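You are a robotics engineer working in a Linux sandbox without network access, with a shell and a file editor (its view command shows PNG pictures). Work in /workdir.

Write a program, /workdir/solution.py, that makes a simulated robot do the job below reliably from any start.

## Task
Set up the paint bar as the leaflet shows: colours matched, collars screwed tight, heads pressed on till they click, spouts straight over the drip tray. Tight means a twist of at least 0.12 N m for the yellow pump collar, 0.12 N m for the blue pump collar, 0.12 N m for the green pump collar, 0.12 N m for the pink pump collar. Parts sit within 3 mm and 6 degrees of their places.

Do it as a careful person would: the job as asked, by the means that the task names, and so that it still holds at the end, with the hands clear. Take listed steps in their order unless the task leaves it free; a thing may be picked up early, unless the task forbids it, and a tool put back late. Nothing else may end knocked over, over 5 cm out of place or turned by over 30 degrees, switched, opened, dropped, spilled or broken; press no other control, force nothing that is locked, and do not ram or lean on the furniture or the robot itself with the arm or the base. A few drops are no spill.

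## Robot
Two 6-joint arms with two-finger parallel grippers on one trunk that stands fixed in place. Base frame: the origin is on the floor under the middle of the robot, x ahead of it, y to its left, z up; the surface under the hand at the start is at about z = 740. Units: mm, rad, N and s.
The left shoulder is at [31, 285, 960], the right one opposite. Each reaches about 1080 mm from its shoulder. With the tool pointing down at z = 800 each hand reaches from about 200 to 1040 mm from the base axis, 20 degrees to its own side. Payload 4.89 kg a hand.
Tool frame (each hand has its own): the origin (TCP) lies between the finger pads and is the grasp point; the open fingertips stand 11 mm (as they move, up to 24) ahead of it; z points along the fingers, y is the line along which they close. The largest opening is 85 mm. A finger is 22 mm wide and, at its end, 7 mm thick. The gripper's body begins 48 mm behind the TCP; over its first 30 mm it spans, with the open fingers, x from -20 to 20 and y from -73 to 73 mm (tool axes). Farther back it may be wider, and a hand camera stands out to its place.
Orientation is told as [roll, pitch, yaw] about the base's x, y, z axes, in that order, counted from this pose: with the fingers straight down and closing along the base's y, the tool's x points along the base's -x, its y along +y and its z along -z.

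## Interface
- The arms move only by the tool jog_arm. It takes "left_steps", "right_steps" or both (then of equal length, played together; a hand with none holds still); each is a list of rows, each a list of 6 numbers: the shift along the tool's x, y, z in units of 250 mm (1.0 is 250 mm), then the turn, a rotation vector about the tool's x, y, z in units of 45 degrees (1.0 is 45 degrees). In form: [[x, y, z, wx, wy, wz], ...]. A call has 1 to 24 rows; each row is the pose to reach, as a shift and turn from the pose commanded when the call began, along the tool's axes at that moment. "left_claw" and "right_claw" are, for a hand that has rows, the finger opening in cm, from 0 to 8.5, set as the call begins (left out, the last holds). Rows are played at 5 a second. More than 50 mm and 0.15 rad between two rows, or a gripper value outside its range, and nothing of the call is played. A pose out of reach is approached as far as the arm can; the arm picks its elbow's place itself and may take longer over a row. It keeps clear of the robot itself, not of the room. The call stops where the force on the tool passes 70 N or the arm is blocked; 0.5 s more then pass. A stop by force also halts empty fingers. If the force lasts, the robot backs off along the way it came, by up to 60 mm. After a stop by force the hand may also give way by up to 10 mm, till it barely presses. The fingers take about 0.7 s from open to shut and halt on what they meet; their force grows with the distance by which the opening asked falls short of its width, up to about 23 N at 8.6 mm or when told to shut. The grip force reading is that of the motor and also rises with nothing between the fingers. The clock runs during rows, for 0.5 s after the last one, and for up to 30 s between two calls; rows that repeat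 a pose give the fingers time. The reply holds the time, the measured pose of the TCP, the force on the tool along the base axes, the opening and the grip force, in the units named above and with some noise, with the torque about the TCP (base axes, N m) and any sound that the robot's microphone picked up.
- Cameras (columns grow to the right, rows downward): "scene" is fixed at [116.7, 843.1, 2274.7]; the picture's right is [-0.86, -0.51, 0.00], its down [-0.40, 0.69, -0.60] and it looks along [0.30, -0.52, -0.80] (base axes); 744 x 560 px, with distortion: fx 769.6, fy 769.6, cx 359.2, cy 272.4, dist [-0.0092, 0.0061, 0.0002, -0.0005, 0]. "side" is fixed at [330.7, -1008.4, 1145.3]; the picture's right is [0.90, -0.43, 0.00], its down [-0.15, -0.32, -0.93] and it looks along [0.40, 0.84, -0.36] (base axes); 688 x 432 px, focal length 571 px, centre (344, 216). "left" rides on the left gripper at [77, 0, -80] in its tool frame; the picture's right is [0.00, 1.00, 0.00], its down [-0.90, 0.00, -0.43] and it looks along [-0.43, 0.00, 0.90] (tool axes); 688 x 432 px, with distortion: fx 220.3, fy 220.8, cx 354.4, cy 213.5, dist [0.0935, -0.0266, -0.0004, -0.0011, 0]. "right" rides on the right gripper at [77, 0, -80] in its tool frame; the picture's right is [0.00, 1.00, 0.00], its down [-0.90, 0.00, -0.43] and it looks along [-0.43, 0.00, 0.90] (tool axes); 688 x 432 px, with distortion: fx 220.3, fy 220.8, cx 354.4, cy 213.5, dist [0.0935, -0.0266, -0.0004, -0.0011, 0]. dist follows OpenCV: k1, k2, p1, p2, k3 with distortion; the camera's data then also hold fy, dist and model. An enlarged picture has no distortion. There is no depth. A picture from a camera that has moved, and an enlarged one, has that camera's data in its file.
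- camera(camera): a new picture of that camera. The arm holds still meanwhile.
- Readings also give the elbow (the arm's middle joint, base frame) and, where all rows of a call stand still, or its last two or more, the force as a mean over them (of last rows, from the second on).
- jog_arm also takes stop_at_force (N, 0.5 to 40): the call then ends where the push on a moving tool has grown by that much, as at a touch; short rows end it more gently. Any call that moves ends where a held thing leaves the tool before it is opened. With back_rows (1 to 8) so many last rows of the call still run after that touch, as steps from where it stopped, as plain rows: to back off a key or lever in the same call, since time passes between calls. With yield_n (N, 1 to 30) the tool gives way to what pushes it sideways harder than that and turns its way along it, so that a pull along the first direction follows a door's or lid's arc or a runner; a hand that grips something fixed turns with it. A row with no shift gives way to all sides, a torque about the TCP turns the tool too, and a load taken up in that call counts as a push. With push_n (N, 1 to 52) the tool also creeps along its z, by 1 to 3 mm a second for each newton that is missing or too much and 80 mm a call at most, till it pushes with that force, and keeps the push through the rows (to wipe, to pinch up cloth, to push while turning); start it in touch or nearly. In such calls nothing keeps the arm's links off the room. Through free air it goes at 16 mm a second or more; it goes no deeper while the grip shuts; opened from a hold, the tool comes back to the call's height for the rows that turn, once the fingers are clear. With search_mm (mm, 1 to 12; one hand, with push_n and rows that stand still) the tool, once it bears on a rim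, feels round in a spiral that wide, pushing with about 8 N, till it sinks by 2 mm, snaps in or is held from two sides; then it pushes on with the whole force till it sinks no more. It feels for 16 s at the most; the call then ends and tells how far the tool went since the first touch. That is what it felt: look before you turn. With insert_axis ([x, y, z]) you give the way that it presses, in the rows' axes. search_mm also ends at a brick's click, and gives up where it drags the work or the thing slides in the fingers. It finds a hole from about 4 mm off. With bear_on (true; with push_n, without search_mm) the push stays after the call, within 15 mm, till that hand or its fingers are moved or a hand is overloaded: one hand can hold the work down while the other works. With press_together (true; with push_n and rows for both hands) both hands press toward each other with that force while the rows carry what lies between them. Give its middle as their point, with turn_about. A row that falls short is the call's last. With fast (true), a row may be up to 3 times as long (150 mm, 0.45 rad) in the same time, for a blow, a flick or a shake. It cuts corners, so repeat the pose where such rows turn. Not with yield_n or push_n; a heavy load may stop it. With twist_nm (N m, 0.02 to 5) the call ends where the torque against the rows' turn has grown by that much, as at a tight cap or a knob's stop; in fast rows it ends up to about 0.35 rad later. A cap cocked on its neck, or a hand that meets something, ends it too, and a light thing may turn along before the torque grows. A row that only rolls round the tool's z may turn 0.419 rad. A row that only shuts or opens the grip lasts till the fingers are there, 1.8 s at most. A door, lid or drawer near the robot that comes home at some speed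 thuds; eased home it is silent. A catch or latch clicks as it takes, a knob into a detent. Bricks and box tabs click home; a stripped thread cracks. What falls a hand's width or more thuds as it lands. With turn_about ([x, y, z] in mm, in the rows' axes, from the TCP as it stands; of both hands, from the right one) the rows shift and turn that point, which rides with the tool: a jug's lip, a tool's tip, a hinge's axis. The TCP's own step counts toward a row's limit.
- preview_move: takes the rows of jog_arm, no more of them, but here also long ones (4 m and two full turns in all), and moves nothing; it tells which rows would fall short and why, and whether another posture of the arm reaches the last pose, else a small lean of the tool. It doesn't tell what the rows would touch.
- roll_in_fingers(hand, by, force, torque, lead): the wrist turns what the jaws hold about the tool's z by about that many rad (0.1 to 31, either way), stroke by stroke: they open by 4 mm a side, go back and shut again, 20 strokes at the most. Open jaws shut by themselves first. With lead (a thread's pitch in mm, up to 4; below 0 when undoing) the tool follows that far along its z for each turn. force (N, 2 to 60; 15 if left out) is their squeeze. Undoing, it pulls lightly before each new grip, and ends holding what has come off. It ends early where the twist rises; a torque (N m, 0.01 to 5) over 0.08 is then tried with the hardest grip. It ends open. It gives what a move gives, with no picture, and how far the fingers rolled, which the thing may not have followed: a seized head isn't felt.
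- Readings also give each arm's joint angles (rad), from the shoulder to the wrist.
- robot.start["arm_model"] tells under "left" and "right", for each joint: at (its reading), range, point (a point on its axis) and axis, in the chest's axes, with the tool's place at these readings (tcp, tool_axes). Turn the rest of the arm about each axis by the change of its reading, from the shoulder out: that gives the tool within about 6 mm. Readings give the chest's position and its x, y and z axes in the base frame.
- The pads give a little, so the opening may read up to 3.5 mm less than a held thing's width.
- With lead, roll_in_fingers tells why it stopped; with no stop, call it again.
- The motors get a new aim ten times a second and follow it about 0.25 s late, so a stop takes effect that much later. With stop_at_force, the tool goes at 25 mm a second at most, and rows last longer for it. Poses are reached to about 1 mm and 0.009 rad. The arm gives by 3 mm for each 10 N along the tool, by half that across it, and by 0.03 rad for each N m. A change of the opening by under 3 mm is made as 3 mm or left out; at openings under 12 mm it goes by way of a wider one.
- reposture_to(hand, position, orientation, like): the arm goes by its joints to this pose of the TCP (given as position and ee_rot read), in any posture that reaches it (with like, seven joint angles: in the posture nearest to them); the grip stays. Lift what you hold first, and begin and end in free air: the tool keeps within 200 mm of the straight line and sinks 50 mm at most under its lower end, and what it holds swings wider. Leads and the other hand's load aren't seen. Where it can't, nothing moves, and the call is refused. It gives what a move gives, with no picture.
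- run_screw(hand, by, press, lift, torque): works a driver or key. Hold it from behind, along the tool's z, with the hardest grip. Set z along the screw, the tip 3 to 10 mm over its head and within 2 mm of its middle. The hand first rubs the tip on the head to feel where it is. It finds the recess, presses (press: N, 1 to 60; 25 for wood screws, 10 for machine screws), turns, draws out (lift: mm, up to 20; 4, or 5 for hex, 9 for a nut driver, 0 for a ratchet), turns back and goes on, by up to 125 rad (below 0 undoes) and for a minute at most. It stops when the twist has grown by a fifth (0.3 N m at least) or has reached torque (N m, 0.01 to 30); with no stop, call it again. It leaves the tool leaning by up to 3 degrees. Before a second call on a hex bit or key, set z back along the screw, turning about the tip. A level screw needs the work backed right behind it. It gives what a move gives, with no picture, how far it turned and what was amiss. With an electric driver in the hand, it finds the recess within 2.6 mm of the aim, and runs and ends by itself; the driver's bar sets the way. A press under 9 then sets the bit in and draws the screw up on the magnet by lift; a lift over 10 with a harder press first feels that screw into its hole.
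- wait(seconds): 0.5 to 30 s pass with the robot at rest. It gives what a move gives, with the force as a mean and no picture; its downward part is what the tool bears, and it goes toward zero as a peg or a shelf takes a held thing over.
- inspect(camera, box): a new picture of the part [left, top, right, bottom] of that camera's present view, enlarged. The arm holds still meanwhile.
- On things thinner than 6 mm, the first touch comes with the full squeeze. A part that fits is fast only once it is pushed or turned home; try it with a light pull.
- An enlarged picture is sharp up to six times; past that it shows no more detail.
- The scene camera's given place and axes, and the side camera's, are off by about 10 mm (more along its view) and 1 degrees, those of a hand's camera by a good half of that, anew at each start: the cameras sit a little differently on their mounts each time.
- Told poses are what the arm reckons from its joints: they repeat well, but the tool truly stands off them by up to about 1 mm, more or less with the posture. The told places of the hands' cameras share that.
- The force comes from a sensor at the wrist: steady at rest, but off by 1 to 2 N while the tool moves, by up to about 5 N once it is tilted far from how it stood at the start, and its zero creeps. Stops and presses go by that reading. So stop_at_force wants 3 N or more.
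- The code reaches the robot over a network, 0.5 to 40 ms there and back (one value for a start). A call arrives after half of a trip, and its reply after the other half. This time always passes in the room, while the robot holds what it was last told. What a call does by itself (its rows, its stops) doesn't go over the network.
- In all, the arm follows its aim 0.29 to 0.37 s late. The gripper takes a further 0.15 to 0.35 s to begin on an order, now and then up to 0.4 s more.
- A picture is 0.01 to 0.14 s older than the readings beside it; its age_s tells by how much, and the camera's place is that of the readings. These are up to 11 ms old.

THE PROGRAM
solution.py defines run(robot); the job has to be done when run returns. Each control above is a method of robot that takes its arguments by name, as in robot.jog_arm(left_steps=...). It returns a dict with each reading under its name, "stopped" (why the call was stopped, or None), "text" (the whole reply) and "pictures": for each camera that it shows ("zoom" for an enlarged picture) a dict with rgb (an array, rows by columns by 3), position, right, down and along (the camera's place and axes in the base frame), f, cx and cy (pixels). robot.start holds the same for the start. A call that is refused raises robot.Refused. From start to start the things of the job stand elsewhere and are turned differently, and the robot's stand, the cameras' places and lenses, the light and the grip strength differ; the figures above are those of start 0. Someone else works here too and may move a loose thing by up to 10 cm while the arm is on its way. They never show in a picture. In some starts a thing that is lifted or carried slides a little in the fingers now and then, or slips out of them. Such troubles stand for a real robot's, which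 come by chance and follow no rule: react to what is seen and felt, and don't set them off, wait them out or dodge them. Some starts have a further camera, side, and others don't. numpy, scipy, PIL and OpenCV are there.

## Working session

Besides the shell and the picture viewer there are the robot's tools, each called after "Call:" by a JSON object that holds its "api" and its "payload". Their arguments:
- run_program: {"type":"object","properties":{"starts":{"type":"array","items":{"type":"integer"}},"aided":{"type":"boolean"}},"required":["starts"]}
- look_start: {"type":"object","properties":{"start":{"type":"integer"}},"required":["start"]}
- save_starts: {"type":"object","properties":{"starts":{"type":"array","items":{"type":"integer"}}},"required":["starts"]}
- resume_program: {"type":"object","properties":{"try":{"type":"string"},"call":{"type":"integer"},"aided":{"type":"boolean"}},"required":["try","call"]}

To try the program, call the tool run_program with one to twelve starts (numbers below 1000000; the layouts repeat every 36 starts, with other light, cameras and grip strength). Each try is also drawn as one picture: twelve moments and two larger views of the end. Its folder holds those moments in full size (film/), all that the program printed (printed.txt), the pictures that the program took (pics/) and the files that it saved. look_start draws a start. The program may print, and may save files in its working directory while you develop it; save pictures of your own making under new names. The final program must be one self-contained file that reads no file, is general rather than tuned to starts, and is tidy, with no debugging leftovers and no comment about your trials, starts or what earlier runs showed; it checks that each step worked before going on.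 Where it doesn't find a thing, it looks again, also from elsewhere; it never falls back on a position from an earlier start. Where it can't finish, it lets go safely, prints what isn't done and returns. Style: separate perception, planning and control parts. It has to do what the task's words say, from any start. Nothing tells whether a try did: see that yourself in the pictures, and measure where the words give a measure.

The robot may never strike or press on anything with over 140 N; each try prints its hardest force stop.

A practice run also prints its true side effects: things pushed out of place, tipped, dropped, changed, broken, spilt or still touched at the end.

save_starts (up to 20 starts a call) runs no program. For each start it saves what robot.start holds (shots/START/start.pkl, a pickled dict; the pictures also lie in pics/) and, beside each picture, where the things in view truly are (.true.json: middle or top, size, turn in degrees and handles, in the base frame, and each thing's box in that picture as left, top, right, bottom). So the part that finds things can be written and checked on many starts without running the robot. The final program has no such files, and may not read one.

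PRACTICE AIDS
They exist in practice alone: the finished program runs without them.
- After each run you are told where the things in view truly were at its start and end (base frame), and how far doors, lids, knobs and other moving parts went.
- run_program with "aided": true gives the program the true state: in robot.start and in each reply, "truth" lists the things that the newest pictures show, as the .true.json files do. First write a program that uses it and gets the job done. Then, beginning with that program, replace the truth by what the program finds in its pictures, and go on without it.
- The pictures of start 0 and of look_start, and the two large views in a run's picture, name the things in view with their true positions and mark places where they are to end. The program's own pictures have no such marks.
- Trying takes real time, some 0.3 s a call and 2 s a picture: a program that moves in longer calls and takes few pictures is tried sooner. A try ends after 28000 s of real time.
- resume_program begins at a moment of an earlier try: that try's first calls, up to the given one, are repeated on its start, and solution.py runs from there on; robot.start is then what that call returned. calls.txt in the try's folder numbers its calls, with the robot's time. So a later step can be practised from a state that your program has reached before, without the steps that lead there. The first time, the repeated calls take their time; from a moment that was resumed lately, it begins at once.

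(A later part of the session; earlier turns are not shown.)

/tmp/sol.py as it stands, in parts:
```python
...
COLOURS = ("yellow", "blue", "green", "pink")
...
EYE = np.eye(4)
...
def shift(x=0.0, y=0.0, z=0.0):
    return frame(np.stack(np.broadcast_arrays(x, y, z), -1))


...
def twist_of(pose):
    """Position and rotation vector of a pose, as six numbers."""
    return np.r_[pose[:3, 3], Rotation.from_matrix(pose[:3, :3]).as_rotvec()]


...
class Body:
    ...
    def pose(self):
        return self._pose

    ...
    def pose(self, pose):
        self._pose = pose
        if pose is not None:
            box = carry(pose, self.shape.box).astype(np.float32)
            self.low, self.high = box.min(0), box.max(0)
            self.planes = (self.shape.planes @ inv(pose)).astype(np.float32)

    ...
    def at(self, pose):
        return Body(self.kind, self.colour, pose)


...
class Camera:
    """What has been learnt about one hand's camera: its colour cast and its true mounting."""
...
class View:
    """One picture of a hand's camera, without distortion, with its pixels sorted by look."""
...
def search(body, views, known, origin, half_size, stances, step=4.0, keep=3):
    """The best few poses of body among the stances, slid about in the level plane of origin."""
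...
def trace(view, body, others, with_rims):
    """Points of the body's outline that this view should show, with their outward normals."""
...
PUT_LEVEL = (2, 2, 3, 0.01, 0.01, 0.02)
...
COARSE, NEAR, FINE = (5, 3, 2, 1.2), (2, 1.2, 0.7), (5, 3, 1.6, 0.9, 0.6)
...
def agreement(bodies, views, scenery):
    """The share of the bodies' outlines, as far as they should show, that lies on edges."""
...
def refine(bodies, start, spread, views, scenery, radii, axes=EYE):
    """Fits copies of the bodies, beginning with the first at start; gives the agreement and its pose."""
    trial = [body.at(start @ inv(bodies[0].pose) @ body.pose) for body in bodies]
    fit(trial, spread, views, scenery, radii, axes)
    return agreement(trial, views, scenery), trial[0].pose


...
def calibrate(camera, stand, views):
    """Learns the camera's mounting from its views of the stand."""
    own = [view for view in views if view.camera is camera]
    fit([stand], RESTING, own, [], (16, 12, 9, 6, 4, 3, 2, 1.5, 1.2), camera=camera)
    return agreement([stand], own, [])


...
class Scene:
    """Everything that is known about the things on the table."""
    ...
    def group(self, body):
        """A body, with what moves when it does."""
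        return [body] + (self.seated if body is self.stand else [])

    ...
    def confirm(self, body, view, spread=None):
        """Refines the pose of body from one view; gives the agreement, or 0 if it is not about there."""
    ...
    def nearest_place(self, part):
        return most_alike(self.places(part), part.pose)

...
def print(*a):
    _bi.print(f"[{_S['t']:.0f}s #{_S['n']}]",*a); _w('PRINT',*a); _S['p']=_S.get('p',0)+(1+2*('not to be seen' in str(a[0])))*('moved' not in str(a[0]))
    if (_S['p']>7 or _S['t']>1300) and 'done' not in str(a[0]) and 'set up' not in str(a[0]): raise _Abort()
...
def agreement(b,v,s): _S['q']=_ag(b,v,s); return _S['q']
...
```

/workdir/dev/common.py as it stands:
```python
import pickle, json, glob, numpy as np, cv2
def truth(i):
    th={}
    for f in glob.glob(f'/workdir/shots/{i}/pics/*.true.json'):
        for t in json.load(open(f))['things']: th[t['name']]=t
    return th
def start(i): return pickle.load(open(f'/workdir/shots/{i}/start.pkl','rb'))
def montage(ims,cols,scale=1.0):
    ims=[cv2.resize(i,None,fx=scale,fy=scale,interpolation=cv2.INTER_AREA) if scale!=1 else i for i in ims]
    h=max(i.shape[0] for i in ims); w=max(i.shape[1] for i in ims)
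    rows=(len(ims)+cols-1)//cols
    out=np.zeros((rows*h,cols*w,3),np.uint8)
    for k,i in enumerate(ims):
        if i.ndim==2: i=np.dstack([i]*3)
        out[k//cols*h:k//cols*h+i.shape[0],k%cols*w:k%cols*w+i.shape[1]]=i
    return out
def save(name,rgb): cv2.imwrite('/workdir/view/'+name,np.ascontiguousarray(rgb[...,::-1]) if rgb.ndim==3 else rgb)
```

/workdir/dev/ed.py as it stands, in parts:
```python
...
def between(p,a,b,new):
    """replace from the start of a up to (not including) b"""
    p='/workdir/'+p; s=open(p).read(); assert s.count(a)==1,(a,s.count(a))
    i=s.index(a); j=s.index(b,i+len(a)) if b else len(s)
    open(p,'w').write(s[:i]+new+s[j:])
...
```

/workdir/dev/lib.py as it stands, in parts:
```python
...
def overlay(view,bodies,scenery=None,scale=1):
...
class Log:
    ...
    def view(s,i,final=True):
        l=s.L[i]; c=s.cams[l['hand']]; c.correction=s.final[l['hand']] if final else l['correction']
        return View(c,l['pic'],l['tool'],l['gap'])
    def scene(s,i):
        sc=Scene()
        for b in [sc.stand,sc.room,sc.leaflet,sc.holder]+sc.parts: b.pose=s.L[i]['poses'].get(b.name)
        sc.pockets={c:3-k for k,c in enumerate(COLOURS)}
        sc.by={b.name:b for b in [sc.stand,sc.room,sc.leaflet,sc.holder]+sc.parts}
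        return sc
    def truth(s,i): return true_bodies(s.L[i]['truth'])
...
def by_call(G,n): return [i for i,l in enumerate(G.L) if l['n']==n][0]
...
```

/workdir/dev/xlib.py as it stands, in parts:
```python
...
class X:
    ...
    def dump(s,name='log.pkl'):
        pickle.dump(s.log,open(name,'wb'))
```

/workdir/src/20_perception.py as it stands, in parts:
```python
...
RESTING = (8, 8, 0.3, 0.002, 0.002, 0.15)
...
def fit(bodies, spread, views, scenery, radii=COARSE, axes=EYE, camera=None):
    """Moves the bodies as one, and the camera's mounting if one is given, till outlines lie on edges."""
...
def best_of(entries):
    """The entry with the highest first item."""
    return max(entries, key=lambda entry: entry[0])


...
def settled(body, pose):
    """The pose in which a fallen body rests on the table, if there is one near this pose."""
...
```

```bash
cd /workdir/dev && cat > cal3.py <<'EOF'
from lib import *
import glob,os
for d in sorted(glob.glob('/workdir/runs/0[12][0-9]_start*')):
    run=os.path.basename(d)
    if not os.path.exists(d+'/log.pkl') or run<'016': continue
    try: G=Log(run)
    except Exception as e: print(run,'x'); continue
    n=next((i for i,l in enumerate(G.L) if l['poses'].get('holder') is not None or l['poses'].get('tray') is not None),None)
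    if n is None: continue
    V=[G.view(i) for i in range(n)]
    st=G.scene(n).stand; out=[]
    for h in('right','left'):
        own=[v for v in V if v.camera is G.cams[h]]
        out.append('%s %d %.2f min %.2f'%(h,len(own),agreement([st],own,[]),min(agreement([st],[v],[]) for v in own)))
    print(run,*out,'first err',(G.scene(4).stand.pose-st.pose)[:2,3].round() if G.scene(4).stand.pose is not None else None,flush=True)
EOF
timeout 550 python cal3.py > /tmp/cal3.txt; wc -l /tmp/cal3.txt; sort -k4 -n /tmp/cal3.txt | head -12; sort -k9 -n /tmp/cal3.txt | head -6; awk '{print $14,$15,$16}' /tmp/cal3.txt | tr -d '[]' | awk '{printf "%s,%s ",$1,$2}'
```

```text
59 /tmp/cal3.txt
024_start106 right 7 0.22 min 0.13 left 7 0.82 min 0.55 first err [ 9. -3.]
021_start39 right 7 0.32 min 0.20 left 7 0.84 min 0.58 first err [11. -1.]
021_start69 right 7 0.37 min 0.22 left 7 0.84 min 0.41 first err [-8. -1.]
024_start45 right 7 0.44 min 0.22 left 7 0.82 min 0.73 first err [ 9. -2.]
019_start47 right 7 0.49 min 0.26 left 7 0.82 min 0.75 first err [6. 5.]
025_start120 right 7 0.51 min 0.16 left 7 0.81 min 0.65 first err [11.  6.]
025_start112 right 7 0.56 min 0.34 left 7 0.81 min 0.56 first err [4. 4.]
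025_start119 right 7 0.56 min 0.34 left 7 0.82 min 0.58 first err [7. 8.]
023_start91 right 7 0.58 min 0.23 left 7 0.82 min 0.57 first err [-3. -2.]
025_start113 right 7 0.58 min 0.31 left 7 0.78 min 0.46 first err [ 18. -21.]
025_start116 right 7 0.62 min 0.42 left 7 0.81 min 0.61 first err [ 8. -4.]
017_start21 right 7 0.64 min 0.41 left 7 0.81 min 0.39 first err [ 6. 10.]
016_start15 right 7 0.76 min 0.61 left 7 0.30 min 0.19 first err [15. -1.]
022_start87 right 7 0.82 min 0.59 left 7 0.77 min 0.39 first err [  3. -12.]
016_start3 right 7 0.82 min 0.72 left 7 0.78 min 0.24 first err [3. 4.]
020_start45 right 7 0.71 min 0.30 left 7 0.78 min 0.60 first err [10.  2.]
025_start113 right 7 0.58 min 0.31 left 7 0.78 min 0.46 first err [ 18. -21.]
025_start122 right 7 0.81 min 0.66 left 7 0.78 min 0.60 first err [ 5. -3.]
15.,-1. 3.,4. 8.,-13. 2.,-7. 6.,10. 4.,-12. 1.,-7. 16.,-5. 3.,2. 4.,-1. -13.,-6. 7.,-5. 8.,4. 10.,-12. -1.,-8. -5.,-6. 2.,2. 9.,1. 10.,-2. 6.,5. 9.,2. 11.,-1. 10.,2. -4.,-1. 11.,-1. 10.,2. -8.,-1. 8.,-7. -1.,8. -0.,-1. 0.,-0. 11.,1. 3.,-12. 2.,2. -1.,5. 6.,4. 3.,6. 3.,-4. 10.,-3. -3.,-7. 10.,-2. 13.,-6. -3.,-2. 7.,-13. 4.,-2. 9.,-3. 9.,-2. 4.,1. 4.,4. 18.,-21. 5.,2. 8.,-4. 7.,8. 11.,6. 5.,-3. 3.,-6. 9.,-2. 9.,-5. 3.,-0. 
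```

```bash
cd /workdir/dev && cat > cal4.py <<'EOF'
from lib import *
for run in sys.argv[1:]:
    G=Log(run)
    n=next((i for i,l in enumerate(G.L) if l['poses'].get('holder') is not None or l['poses'].get('tray') is not None),None)
    V=[G.view(i) for i in range(n)]
    print(run,'true',[G.truth(i)['stand'].pose[:2,3].tolist() for i in (3,8,13) if 'stand' in G.truth(i)],'after right',twist_of(G.scene(9).stand.pose)[:3],'after left',twist_of(G.scene(n).stand.pose)[:3])
    for h in('right','left'):
        cam=G.cams[h]; own=[v for v in V if v.camera is cam]
        st=G.scene(n).stand; c0=cam.correction
        q0=agreement([st],own,[]); q=calibrate(cam,st,V); t=twist_of(inv(c0)@cam.correction)
        print('   ',h,'q %.2f -> %.2f'%(q0,q),'dcorr',t[:3],np.degrees(t[3:]),'stand',st.pose[:3,3])
EOF
python cal4.py 024_start106 021_start39 021_start69 024_start45 019_start47 025_start120 025_start112 025_start119 023_start91 025_start116 016_start15
```

```text
024_start106 true [[659.0, -40.0], [659.0, -40.0], [659.0, -40.0]] after right [659.28 -39.91 740.  ] after left [658.54 -40.6  740.05]
    right q 0.22 -> 0.83 dcorr [-2.07 -5.3   3.02] [-0.13  0.94 -0.36] stand [659.25 -39.89 740.05]
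    left q 0.82 -> 0.82 dcorr [-0.03  0.07 -0.08] [ 0.01  0.01 -0.  ] stand [658.55 -40.59 740.09]
021_start39 true [[709.0, -40.0], [709.0, -40.0], [709.0, -40.0]] after right [708.52 -39.62 739.97] after left [708.62 -39.38 739.97]
    right q 0.32 -> 0.84 dcorr [ 5.86 -3.21  6.56] [ 0.12 -0.22  0.45] stand [708.49 -39.61 739.94]
    left q 0.84 -> 0.84 dcorr [-0.03  0.05 -0.05] [ 0.01  0.01 -0.  ] stand [708.65 -39.37 739.96]
021_start69 true [[859.0, -40.0], [859.0, -40.0]] after right [858.79 -39.82 739.92] after left [860.04 -38.99 739.92]
    right q 0.37 -> 0.80 dcorr [-1.92  4.92 -1.24] [-0.42  0.47  0.35] stand [858.78 -39.82 739.85]
    left q 0.84 -> 0.84 dcorr [ 0.   -0.01  0.01] [-0. -0.  0.] stand [860.03 -38.99 739.92]
024_start45 true [[659.0, 110.0], [659.0, 110.0], [659.0, 110.0]] after right [659.34 109.73 740.03] after left [658.61 110.03 740.07]
    right q 0.44 -> 0.78 dcorr [-0.14 -3.78 -2.6 ] [ 0.31 -0.   -0.42] stand [659.31 109.76 740.11]
    left q 0.82 -> 0.82 dcorr [-0.04  0.07 -0.06] [0.01 0.01 0.  ] stand [658.62 110.04 740.11]
019_start47 true [[659.0, 60.0], [659.0, 60.0], [659.0, 60.0]] after right [659.47  59.99 740.02] after left [657.52  59.4  740.07]
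    right q 0.49 -> 0.80 dcorr [-0.01  0.02 -0.04] [-0.  0.  0.] stand [659.47  59.98 740.08]
    left q 0.82 -> 0.82 dcorr [-0.01  0.04 -0.05] [ 0.  0. -0.] stand [657.51  59.4  740.12]
025_start120 true [[659.0, 110.0], [659.0, 110.0], [659.0, 110.0]] after right [658.87 110.64 739.98] after left [656.81 110.04 739.95]
    right q 0.51 -> 0.81 dcorr [ 0.04 -0.18  0.02] [-0.03 -0.   -0.01] stand [658.84 110.65 739.93]
    left q 0.81 -> 0.81 dcorr [-0.03 -0.01  0.01] [0. 0. 0.] stand [656.8  110.04 739.92]
025_start112 true [[809.0, 60.0], [809.0, 60.0], [809.0, 60.0]] after right [810.46  59.57 739.97] after left [808.47  60.04 739.96]
    right q 0.56 -> 0.83 dcorr [-0.02 -0.03  0.06] [-0.  0. -0.] stand [810.44  59.57 739.93]
    left q 0.81 -> 0.81 dcorr [-0.01  0.   -0.01] [0. 0. 0.] stand [808.46  60.04 739.95]
025_start119 true [[659.0, 60.0], [659.0, 60.0], [659.0, 60.0]] after right [658.76  59.5  739.95] after left [656.93  59.62 739.97]
    right q 0.56 -> 0.79 dcorr [-0.01 -0.03  0.06] [-0.  0. -0.] stand [658.74  59.5  739.92]
    left q 0.82 -> 0.82 dcorr [-0.07  0.05 -0.05] [0.   0.01 0.  ] stand [656.93  59.63 739.98]
023_start91 true [[809.0, 10.0], [809.0, 10.0]] after right [809.15  10.09 739.99] after left [807.39  10.46 740.01]
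    right q 0.58 -> 0.81 dcorr [-0.04 -0.05  0.05] [-0.    0.01  0.  ] stand [809.13  10.1  740.  ]
    left q 0.82 -> 0.82 dcorr [-0.03  0.03 -0.04] [0. 0. 0.] stand [807.39  10.47 740.02]
025_start116 true [[809.0, 10.0], [809.0, 10.0], [809.0, 10.0]] after right [809.85   8.77 739.93] after left [808.18   8.48 739.99]
    right q 0.62 -> 0.80 dcorr [-0.03 -0.05  0.03] [-0.    0.01 -0.  ] stand [809.81   8.78 739.92]
    left q 0.81 -> 0.81 dcorr [-0.03  0.07 -0.09] [ 0.    0.01 -0.  ] stand [808.19   8.49 740.05]
016_start15 true [[709.0, -40.0], [709.0, -40.0], [709.0, -40.0]] after right [709.69 -39.83 739.95] after left [708.59 -39.49 739.98]
    right q 0.76 -> 0.81 dcorr [-0.03 -0.03  0.04] [-0.    0.01 -0.  ] stand [709.66 -39.82 739.93]
    left q 0.30 -> 0.82 dcorr [-3.13 -3.26  1.37] [ 0.19 -0.08  0.32] stand [708.59 -39.5  740.01]
```

```bash
cd /workdir/dev && cat > mv1.py <<'EOF'
import pickle,glob,os,numpy as np
for d in sorted(glob.glob('/workdir/runs/0[012][0-9]_start*')):
    if not os.path.exists(d+'/log.pkl'): continue
    try: L=pickle.load(open(d+'/log.pkl','rb'))
    except Exception: continue
    if not L or 'n' not in L[0]: continue
    last={}; ev=[]
    for l in L:
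        for t in l.get('truth') or []:
            c=np.array(t['centre'],float); n=t['name']
            if n in last and (('stand' in n or 'holder' in n or 'leaf' in n) and np.linalg.norm(c-last[n])>4 or l['n']<=25 and np.linalg.norm(c-last[n])>6):
                ev.append((l['n'],n[-14:],(c-last[n]).round().tolist()))
            last[n]=c
    if ev: print(os.path.basename(d),ev[:4])
EOF
python mv1.py | cut -c1-220 | tail -50
```

```text
009_start25 [(10, 'leaflet', [36.0, 965.0, 0.0])]
011_start25 [(10, 'leaflet', [36.0, 965.0, 0.0]), (193, 'leaflet', [-36.0, -965.0, 0.0]), (195, 'leaflet', [36.0, 965.0, 0.0]), (222, 'leaflet', [-36.0, -965.0, 0.0])]
012_start0 [(177, 'leaflet', [-18.0, -877.0, 0.0]), (190, 'leaflet', [18.0, 877.0, 0.0])]
013_start25 [(10, 'leaflet', [36.0, 965.0, 0.0])]
013_start4 [(264, 'leaflet', [-32.0, -919.0, 0.0]), (285, 'leaflet', [32.0, 919.0, 0.0])]
014_start20 [(10, 'leaflet', [35.0, 926.0, 0.0])]
014_start31 [(452, 'pump holder', [-68.0, 0.0, 0.0]), (533, 'pump holder', [70.0, 0.0, 0.0])]
017_start8 [(103, 'leaflet', [-30.0, -963.0, 0.0]), (122, 'leaflet', [30.0, 963.0, 0.0])]
018_start25 [(10, 'leaflet', [36.0, 965.0, 0.0])]
018_start4 [(303, 'leaflet', [-32.0, -919.0, 0.0]), (323, 'leaflet', [32.0, 919.0, 0.0]), (476, 'pump holder', [2.0, -5.0, 0.0])]
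019_start25 [(10, 'leaflet', [36.0, 965.0, 0.0])]
019_start45 [(10, 'leaflet', [23.0, 914.0, 0.0]), (601, 'leaflet', [-23.0, -914.0, 0.0]), (608, 'leaflet', [23.0, 914.0, 0.0])]
019_start48 [(10, 'leaflet', [36.0, 897.0, 0.0])]
020_start45 [(10, 'leaflet', [23.0, 914.0, 0.0]), (288, 'leaflet', [-23.0, -914.0, 0.0]), (294, 'leaflet', [23.0, 914.0, 0.0]), (370, 'leaflet', [-23.0, -914.0, 0.0])]
021_start45 [(10, 'leaflet', [23.0, 914.0, 0.0]), (235, 'leaflet', [-23.0, -914.0, 0.0]), (242, 'leaflet', [23.0, 914.0, 0.0])]
022_start72 [(178, 'leaflet', [-18.0, -877.0, 0.0]), (205, 'leaflet', [18.0, 877.0, 0.0])]
022_start90 [(148, 'leaflet', [-24.0, -914.0, 0.0]), (167, 'leaflet', [24.0, 914.0, 0.0])]
023_start100 [(235, 'leaflet', [-25.0, -889.0, 0.0]), (253, 'leaflet', [25.0, 889.0, 0.0])]
023_start104 [(151, 'leaflet', [-44.0, -905.0, 0.0]), (170, 'leaflet', [44.0, 905.0, 0.0])]
023_start45 [(10, 'leaflet', [23.0, 914.0, 0.0]), (365, 'leaflet', [-23.0, -914.0, 0.0]), (375, 'leaflet', [23.0, 914.0, 0.0])]
023_start95 [(10, 'leaflet', [9.0, 905.0, 0.0])]
024_start106 [(137, 'aint bar stand', [-2.0, 6.0, 0.0])]
024_start45 [(10, 'leaflet', [23.0, 914.0, 0.0])]
025_start112 [(279, 'leaflet', [-32.0, -919.0, 0.0]), (300, 'leaflet', [32.0, 919.0, 0.0])]
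025_start113 [(525, 'pump holder', [-7.0, -4.0, 0.0])]
025_start116 [(100, 'leaflet', [-30.0, -964.0, 0.0]), (119, 'leaflet', [30.0, 964.0, 0.0])]
025_start120 [(10, 'leaflet', [36.0, 897.0, 0.0])]
025_start122 [(265, 'pump holder', [0.0, -70.0, 0.0]), (490, 'pump holder', [0.0, 71.0, 0.0])]
025_start124 [(327, 'leaflet', [-13.0, -63.0, 0.0])]
025_start128 [(10, 'leaflet', [35.0, 926.0, 0.0])]
```

```bash
cd /workdir && cat > /tmp/e.py <<'EOF'
exec(open('dev/ed.py').read())
between(P,'def calibrate(camera, stand, views):','def settled(body, pose):','''CALIBRATED = 0.7


def calibrate(camera, stand, views):
    """Learns the camera's mounting from its views of the stand; gives the agreement.

    The row of pockets also suits a stand that is shifted along it, so several starts are tried."""
    own, tries = [view for view in views if view.camera is camera], []
    for offset in sorted(product((0, -16, 16), (0, -22, 22, -44, 44)), key=norm):
        camera.correction, trial = EYE, stand.at(stand.pose @ shift(*offset))
        fit([trial], RESTING, own, [], (16, 12, 9, 6, 4, 3, 2, 1.5, 1.2), camera=camera)
        tries.append((agreement([trial], own, []), trial.pose, camera.correction))
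        if tries[-1][0] > CALIBRATED:
            break
    score, stand.pose, camera.correction = best_of(tries)
    return score


''')
EOF
cat dev/ed.py; python /tmp/e.py; grep -n "def settled" -B6 src/20_perception.py
```

```text
def edit(p,*pairs):
    p='/workdir/'+p; s=open(p).read()
    for a,b in zip(pairs[::2],pairs[1::2]):
        assert s.count(a)==1,(p,a,s.count(a))
        s=s.replace(a,b)
    open(p,'w').write(s)
def between(p,a,b,new):
    """replace from the start of a up to (not including) b"""
    p='/workdir/'+p; s=open(p).read(); assert s.count(a)==1,(a,s.count(a))
    i=s.index(a); j=s.index(b,i+len(a)) if b else len(s)
    open(p,'w').write(s[:i]+new+s[j:])
M,P,L,C,J='src/10_models.py','src/20_perception.py','src/30_planning.py','src/40_control.py','src/50_job.py'
470-        if tries[-1][0] > CALIBRATED:
471-            break
472-    score, stand.pose, camera.correction = best_of(tries)
473-    return score
474-
475-
476:def settled(body, pose):
```

```bash
cd /workdir && cat runs/025_start124/printed.txt; grep -n "tray" runs/025_start124/trace.txt | cut -c1-220 | head -50
```

```text
[251s #133] the fingers met something at the pink pump
[287s #156] the pink pump is not seen at its place
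[667s #341] the tray is not seen at its place
[710s #351] the fingers missed the green head
[980s #470] Not done: tray
wall 1111 cpu 229 views 93
44:  40.2 # 25  locate tray True q=0.82 [930.1 274.8 739.9]/[-0. -0. 93.] est-true [-0.9 -0.2 -0.1] true [931.0, 275.0, 750.0] yaw 3.0 tilt 0
500: 616.5 #314 seat tray <left w2/24 c5.4 place-lean 0 exit [ 0.  0. 49.] goal [672.1   9.3 749.4]>
501: 616.5 #314  pick tray <left w2/24 c5.4 place-lean 0 exit [ 0.  0. 49.] goal [672.1   9.3 749.4]>
507: 630.5 #318   confirm tray 0.94 q=0.94 [931.4 275.4 739.9]/[-0. -0. 93.] est-true [ 0.4  0.4 -0.1] true [931.0, 275.0, 750.0] yaw 3.0 tilt 0
508: 630.5 #318   locate tray False q=0.94 [931.4 275.4 739.9]/[-0. -0. 93.] est-true [ 0.4  0.4 -0.1] true [931.0, 275.0, 750.0] yaw 3.0 tilt 0
511: 634.1 #320   confirm tray 0.90 q=0.90 [929.3 275.5 740.1]/[-0.  -0.  92.7] est-true [-1.7  0.5  0.1] true [931.0, 275.0, 750.0] yaw 3.0 tilt 0
512: 634.1 #320   locate tray False q=0.90 [929.3 275.5 740.1]/[-0.  -0.  92.7] est-true [-1.7  0.5  0.1] true [931.0, 275.0, 750.0] yaw 3.0 tilt 0
519: 647.4 #326  insert tray
520: 647.4 #326   line_up tray
539: 666.7 #341  confirm tray 0.88 q=0.88 [672.3   9.  752.3]/[-0.5  0.2 -0.1] est-true [-0.7 -0.9  3.3] true [673.0, 10.0, 759.0] yaw -90.0 tilt 0
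540: 666.7 #341  seating tray False [1.6 3.8 0.5 0. ]
541: 666.7 #341 PRINT the tray is not seen at its place
542: 666.7 #341 look_for tray
547: 671.8 #345  locate tray True q=0.86 [674.9   8.1 745.7]/[-0.4 -2.6 -0.2] est-true [ 1.5 -1.8 -3.3] true [673.0, 10.0, 759.0] yaw -90.0 tilt 0
548: 671.8 #345  seating tray False [ 3.4 -2.8  2.6  0.1]
572: 722.5 #358  confirm tray 0.86 q=0.86 [671.4   6.9 746.9]/[ 0.5  1.9 -0.8] est-true [-1.3 -3.2 -2.1] true [673.0, 10.0, 759.0] yaw -90.0 tilt 0
784: 980.3 #470 PRINT Not done: tray
```

```bash
cd /workdir/dev && cat > tr1.py <<'EOF'
from lib import *
G=Log('025_start124'); ims=[]
for n in (341,343,345):
    try: i=by_call(G,n)
    except: continue
    v=G.view(i); S=G.scene(i); T=G.truth(i)
    tr=S.tray.at(S.nearest_place(S.tray))
    ims.append(cv2.resize(v.rgb,None,fx=1.5,fy=1.5,interpolation=cv2.INTER_CUBIC)); ims.append(overlay(v,[tr],S.known,1.5) if 0 else cv2.resize(overlay(v,[tr],S.known,2),None,fx=.75,fy=.75,interpolation=cv2.INTER_AREA))
    print(n,agreement([tr],[v],S.known))
save('x.png',montage(ims,2))
EOF
python tr1.py
```

```text
341 0.6
343 0.9411764705882353
345 0.1910828025477707
```

View /workdir/view/x.png

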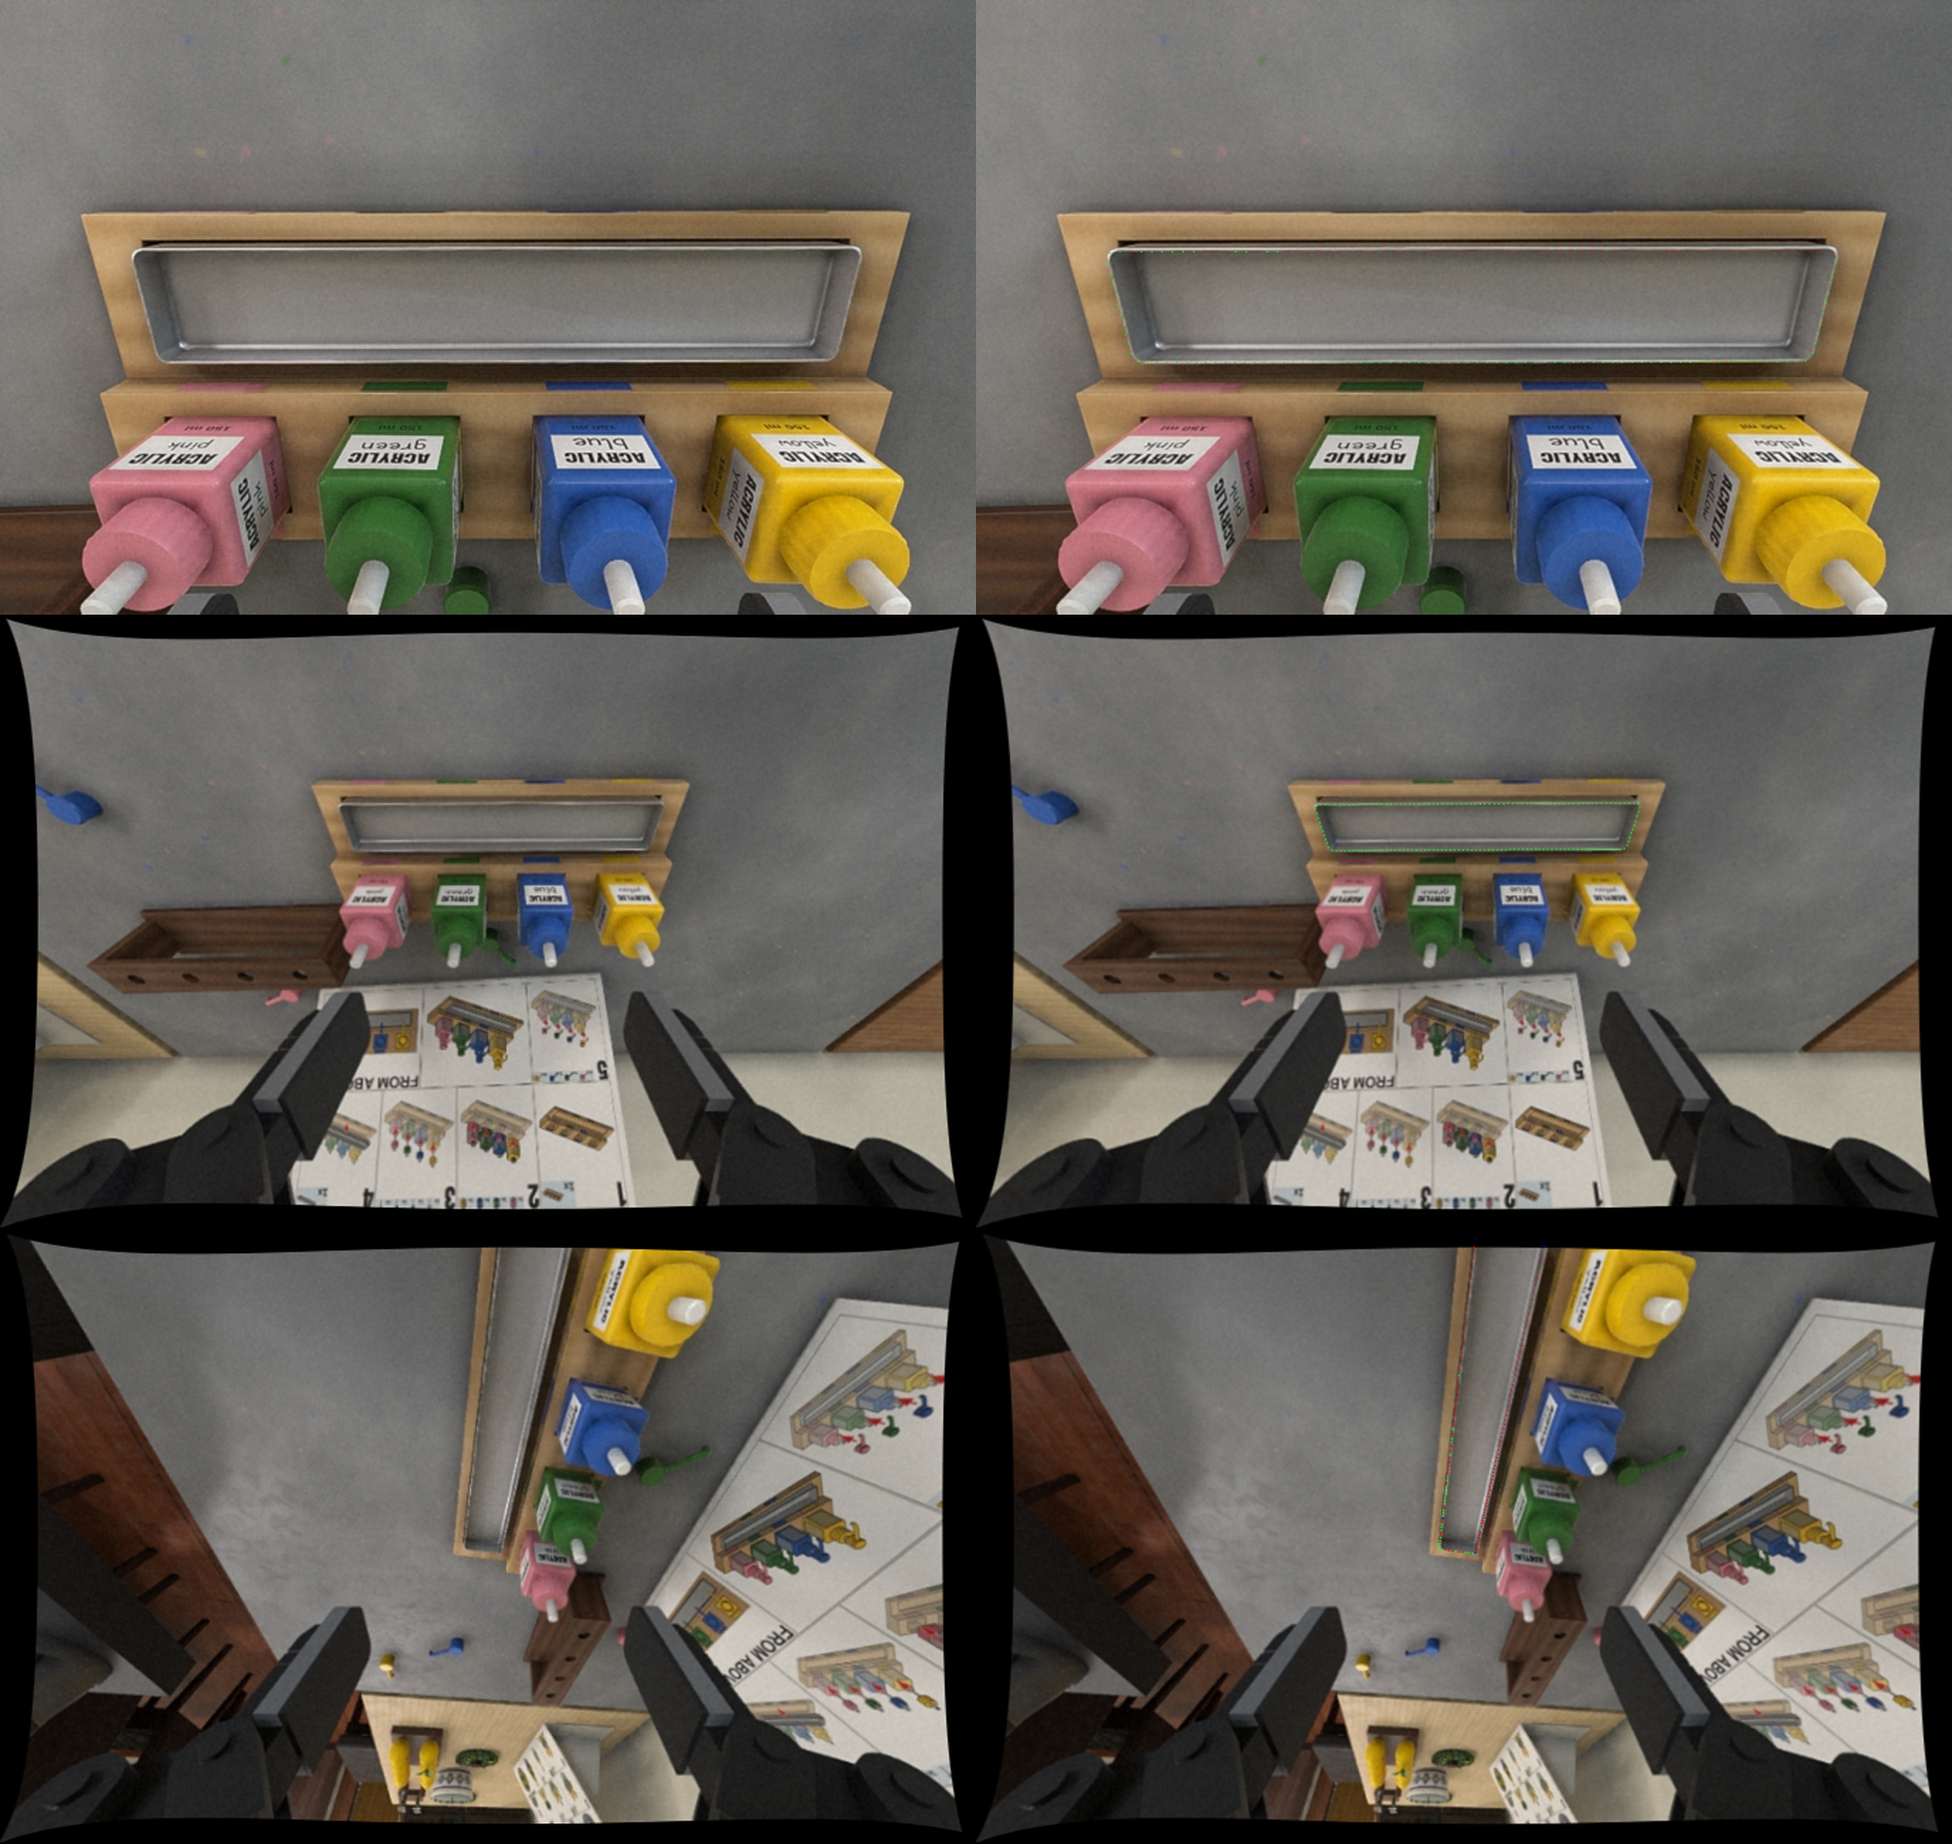

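```bash
cd /workdir/dev && cat > tr2.py <<'EOF'
from lib import *
import glob,os,re
out=[]
for d in sorted(glob.glob('/workdir/runs/0[12][0-9]_start*')):
    run=os.path.basename(d)
    if not os.path.exists(d+'/log.pkl') or run<'018': continue
    lines=open(d+'/trace.txt').read().split('\n'); hits=[]
    for k,l in enumerate(lines):
        if 'seating tray' in l and 'confirm tray' in lines[k-1]:
            j=max(j for j in range(k) if re.search(r' view \d+ zoom',lines[j])); hits.append((int(re.search(r'view (\d+)',lines[j]).group(1)),l.split('seating tray')[1]))
    if not hits: continue
    G=Log(run)
    for i,s in hits:
        l=G.L[i]; out.append(dict(run=run,l=l,s=s,lens=G.cams[l['hand']]))
pickle.dump([(o['run'],o['l'],o['s'],o['lens'].lens,o['lens'].size) for o in out],open('/tmp/trays.pkl','wb'))
print(len(out))
EOF
python tr2.py; cat > tr3.py <<'EOF'
from lib import *
for run,l,s,lens,size in pickle.load(open('/tmp/trays.pkl','rb')):
    c=Camera.__new__(Camera); c.lens,c.size,c.correction,c.gains=lens,size,l['correction'],l['gains']
    v=View(c,l['pic'],l['tool'],l['gap'])
    sc=Scene()
    for b in [sc.stand,sc.room,sc.leaflet,sc.holder]+sc.parts: b.pose=l['poses'].get(b.name)
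    sc.pockets={c:3-k for k,c in enumerate(COLOURS)}; sc.seated=list(sc.bottles.values())+list(sc.pumps.values())
    sc.confirm(sc.stand,v); tr=sc.tray; N=sc.nearest_place(tr)
    t=next(t for t in l['truth'] if 'tray' in t['name']); st=next(t for t in l['truth'] if 'stand' in t['name'])
    q1,p1=refine([tr],tr.pose,PUT_LEVEL,[v],sc.known,FINE); e1=twist_of(inv(N)@p1)
    q2,p2=refine([tr],N,(1.5,1.5,0.3,0.002,0.002,0.005),[v],sc.known,FINE[1:]); e2=twist_of(inv(N)@p2)
    print(run,'true z',t['centre'][2],'tilt',t['tilt'],'| free %.2f'%q1,e1[:3].round(1),np.degrees(e1[3:]).round(1),'| level %.2f'%q2,e2[:2].round(1),s[:6])
EOF
python tr3.py
```

```text
48
018_start16 true z 759.0 tilt 0 | free 0.94 [-0.7  0.4  0.9] [-0.3 -0.6  0.1] | level 0.92 [-0.5  0.1]  True 
018_start25 true z 759.0 tilt 0 | free 0.94 [-0.6 -0.1  0.9] [ 0.1 -0.1  0. ] | level 0.94 [-0.5 -0.1]  True 
018_start27 true z 759.0 tilt 0 | free 0.94 [ 0.1 -0.4  1.3] [-0.1  0.2  0. ] | level 0.94 [ 0.1 -0.3]  True 
018_start29 true z 759.0 tilt 0 | free 0.89 [ 0.1 -1.5  0.9] [1.1 0.4 0.2] | level 0.90 [-0.2 -0.3]  True 
018_start33 true z 759.0 tilt 0 | free 0.94 [-0.3 -0.4  0.8] [ 0.3 -0.5  0.2] | level 0.94 [-0.2 -0.1]  True 
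018_start4 true z 759.0 tilt 0 | free 0.94 [ 0.9 -1.3  0.7] [ 0.5  0.4 -0.1] | level 0.94 [ 0.8 -0.8]  True 
019_start25 true z 759.0 tilt 0 | free 0.94 [0.3 0.6 0.8] [-0.   0.3 -0.2] | level 0.92 [0.3 0.6]  True 
019_start37 true z 759.0 tilt 0 | free 0.94 [-0.3 -0.4  1. ] [ 0.1 -0.1 -0.3] | level 0.93 [-0.2 -0.4]  True 
019_start42 true z 759.0 tilt 0 | free 0.94 [-0.8  1.7  0.9] [-1.4 -0.7 -0. ] | level 0.91 [-0.6  0.4]  True 
019_start47 true z 759.0 tilt 0 | free 0.94 [ 0.2 -0.8  1.1] [ 1.  -0.4  0.4] | level 0.94 [0.3 0.2]  True 
019_start48 true z 759.0 tilt 0 | free 0.94 [-1.  -1.1  0.9] [-0.1 -0.3 -0.1] | level 0.94 [-0.8 -1. ]  True 
020_start39 true z 759.0 tilt 0 | free 0.88 [-0.1 -0.2  1.6] [ 0.3 -0.4 -0. ] | level 0.94 [0.1 0.6]  True 
020_start45 true z 759.0 tilt 0 | free 0.94 [ 0.3 -0.9  1.4] [ 0.1  0.3 -0.3] | level 0.78 [ 0.  -0.4]  True 
020_start69 true z 759.0 tilt 0 | free 0.88 [-0.4 -0.3  1.2] [-0.   0.3 -0.1] | level 0.94 [-0.6 -0.8]  True 
021_start39 true z 759.0 tilt 0 | free 0.89 [-0.7 -0.6  2.6] [-0.1 -0.1  0. ] | level 0.94 [-0.1  0.6]  False
021_start45 true z 759.0 tilt 0 | free 0.94 [0.  0.8 0.7] [-0.2 -0.4 -0.1] | level 0.94 [0.  0.5]  True 
021_start69 true z 759.0 tilt 0 | free 0.89 [0.9 1.  3.6] [ 0.1  0.4 -0.3] | level 0.94 [-0.3 -0.5]  False
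022_start72 true z 759.0 tilt 0 | free 0.87 [-1.2  2.6  3.6] [ 0.3  0.2 -0.2] | level 0.94 [-0.4  0.8]  False
022_start75 true z 759.0 tilt 0 | free 0.87 [-0.2 -0.3  2.1] [-0.   0.4  0.2] | level 0.94 [-0.5 -1. ]  True 
022_start79 true z 759.0 tilt 0 | free 0.92 [0.1 0.1 1.5] [-0.3  0.4  0. ] | level 0.94 [-0.  -0.4]  True 
022_start82 true z 759.0 tilt 0 | free 0.94 [-0.1 -0.2  1.2] [-0.1  0.3  0. ] | level 0.94 [ 0.  -0.1]  True 
022_start85 true z 759.0 tilt 0 | free 0.91 [-0.1 -0.4  1.2] [0.1 0.6 0.1] | level 0.94 [-0.1 -0.7]  True 
022_start87 true z 759.0 tilt 0 | free 0.94 [ 0.1 -0.2  1.3] [ 0.2 -0.4  0. ] | level 0.94 [0.1 0.1]  True 
022_start89 true z 759.0 tilt 0 | free 0.94 [-0.1  0.5  0.9] [-0.1  0.1  0.3] | level 0.93 [-0.2  0.4]  True 
022_start90 true z 759.0 tilt 0 | free 0.94 [ 0.3 -0.6  1. ] [-0.1 -0.3 -0.1] | level 0.94 [ 0.4 -0.7]  True 
023_start100 true z 759.0 tilt 0 | free 0.94 [0.1 2.  0.4] [-0.9  0.4  0.3] | level 0.94 [0.2 1. ]  True 
023_start102 true z 759.0 tilt 0 | free 0.94 [ 0.1 -0.7  1.2] [ 0.  -0.3 -0.2] | level 0.94 [ 0.3 -0.9]  True 
023_start104 true z 759.0 tilt 0 | free 0.94 [0.4 0.1 0.8] [-0.1 -0.1  0.2] | level 0.94 [0.5 0. ]  True 
023_start106 true z 759.0 tilt 0 | free 0.89 [-0.2 -0.8  1.7] [-0.  -0.3  0. ] | level 0.94 [-0.1 -1.2]  True 
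023_start107 true z 759.0 tilt 0 | free 0.87 [0.9 0.6 2.2] [-0.1  0.1  0.2] | level 0.92 [ 0.4 -0.2]  True 
023_start45 true z 759.0 tilt 0 | free 0.94 [-0.5  0.1  0.7] [ 0.   0.2 -0.2] | level 0.94 [-0.6  0.1]  True 
023_start73 true z 759.0 tilt 0 | free 0.94 [-0.4  0.8  1.2] [-0.   0.2  0.1] | level 0.94 [-0.5  0.6]  True 
023_start91 true z 759.0 tilt 0 | free 0.87 [-1.7  2.5  3.5] [0.3 0.  0.1] | level 0.94 [-0.9  1. ]  False
023_start95 true z 759.0 tilt 0 | free 0.94 [-0.4  0.9  1.1] [0.1 0.3 0.1] | level 0.94 [-0.4  1. ]  True 
023_start98 true z 759.0 tilt 0 | free 0.94 [-1.3  0.2  1.3] [-0.1 -0.4 -0. ] | level 0.94 [-1.   0.1]  True 
024_start106 true z 759.0 tilt 0 | free 0.87 [ 0.6 -0.6  2.4] [-0.1  0.   0. ] | level 0.94 [0.  0.6]  True 
024_start45 true z 759.0 tilt 0 | free 0.87 [-1.1  0.4  1.4] [-0.1 -0.2  0.2] | level 0.94 [-0.8 -0.5]  True 
025_start110 true z 759.0 tilt 0 | free 0.94 [0.4 0.2 1. ] [-0.   0.1  0.3] | level 0.92 [0.2 0.2]  True 
025_start112 true z 759.0 tilt 0 | free 0.86 [-1.9 -1.9  3.9] [-0.2 -0.3 -0. ] | level 0.94 [-1.  -0.1]  False
025_start113 true z 759.0 tilt 0 | free 0.94 [-0.2  0.3  0.9] [ 0.2 -0.4 -0.1] | level 0.94 [-0.1  0.5]  True 
025_start114 true z 759.0 tilt 0 | free 0.94 [-1.   0.3  1.3] [ 0.1 -0.3 -0.1] | level 0.90 [-0.8  0.2]  True 
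025_start119 true z 759.0 tilt 0 | free 0.94 [ 1.2 -1.2  1.3] [ 0.   0.1 -0.1] | level 0.94 [ 0.9 -0.8]  True 
025_start120 true z 759.0 tilt 0 | free 0.94 [1.1 0.5 0.9] [ 0.2  0.1 -0.1] | level 0.94 [0.9 0.8]  True 
025_start122 true z 759.0 tilt 0 | free 0.88 [-0.5 -2.   3.8] [-0.3 -0.1 -0.1] | level 0.94 [ 0.1 -0.3]  False
025_start124 true z 759.0 tilt 0 | free 0.88 [-0.3 -1.6  3.8] [-0.3  0.2 -0. ] | level 0.94 [0.3 0.2]  False
025_start128 true z 759.0 tilt 0 | free 0.94 [ 0.7 -0.4  1.2] [-0.  -0.  -0.2] | level 0.92 [ 0.7 -0.3]  True 
025_start129 true z 759.0 tilt 0 | free 0.92 [-0.8  1.1  1.4] [-0.  -2.4 -0. ] | level 0.94 [-1.   0.9]  True 
025_start130 true z 759.0 tilt 0 | free 0.94 [-0.5 -0.1  0.9] [ 0.  -0.   0.1] | level 0.94 [-0.4 -0.1]  True 
```

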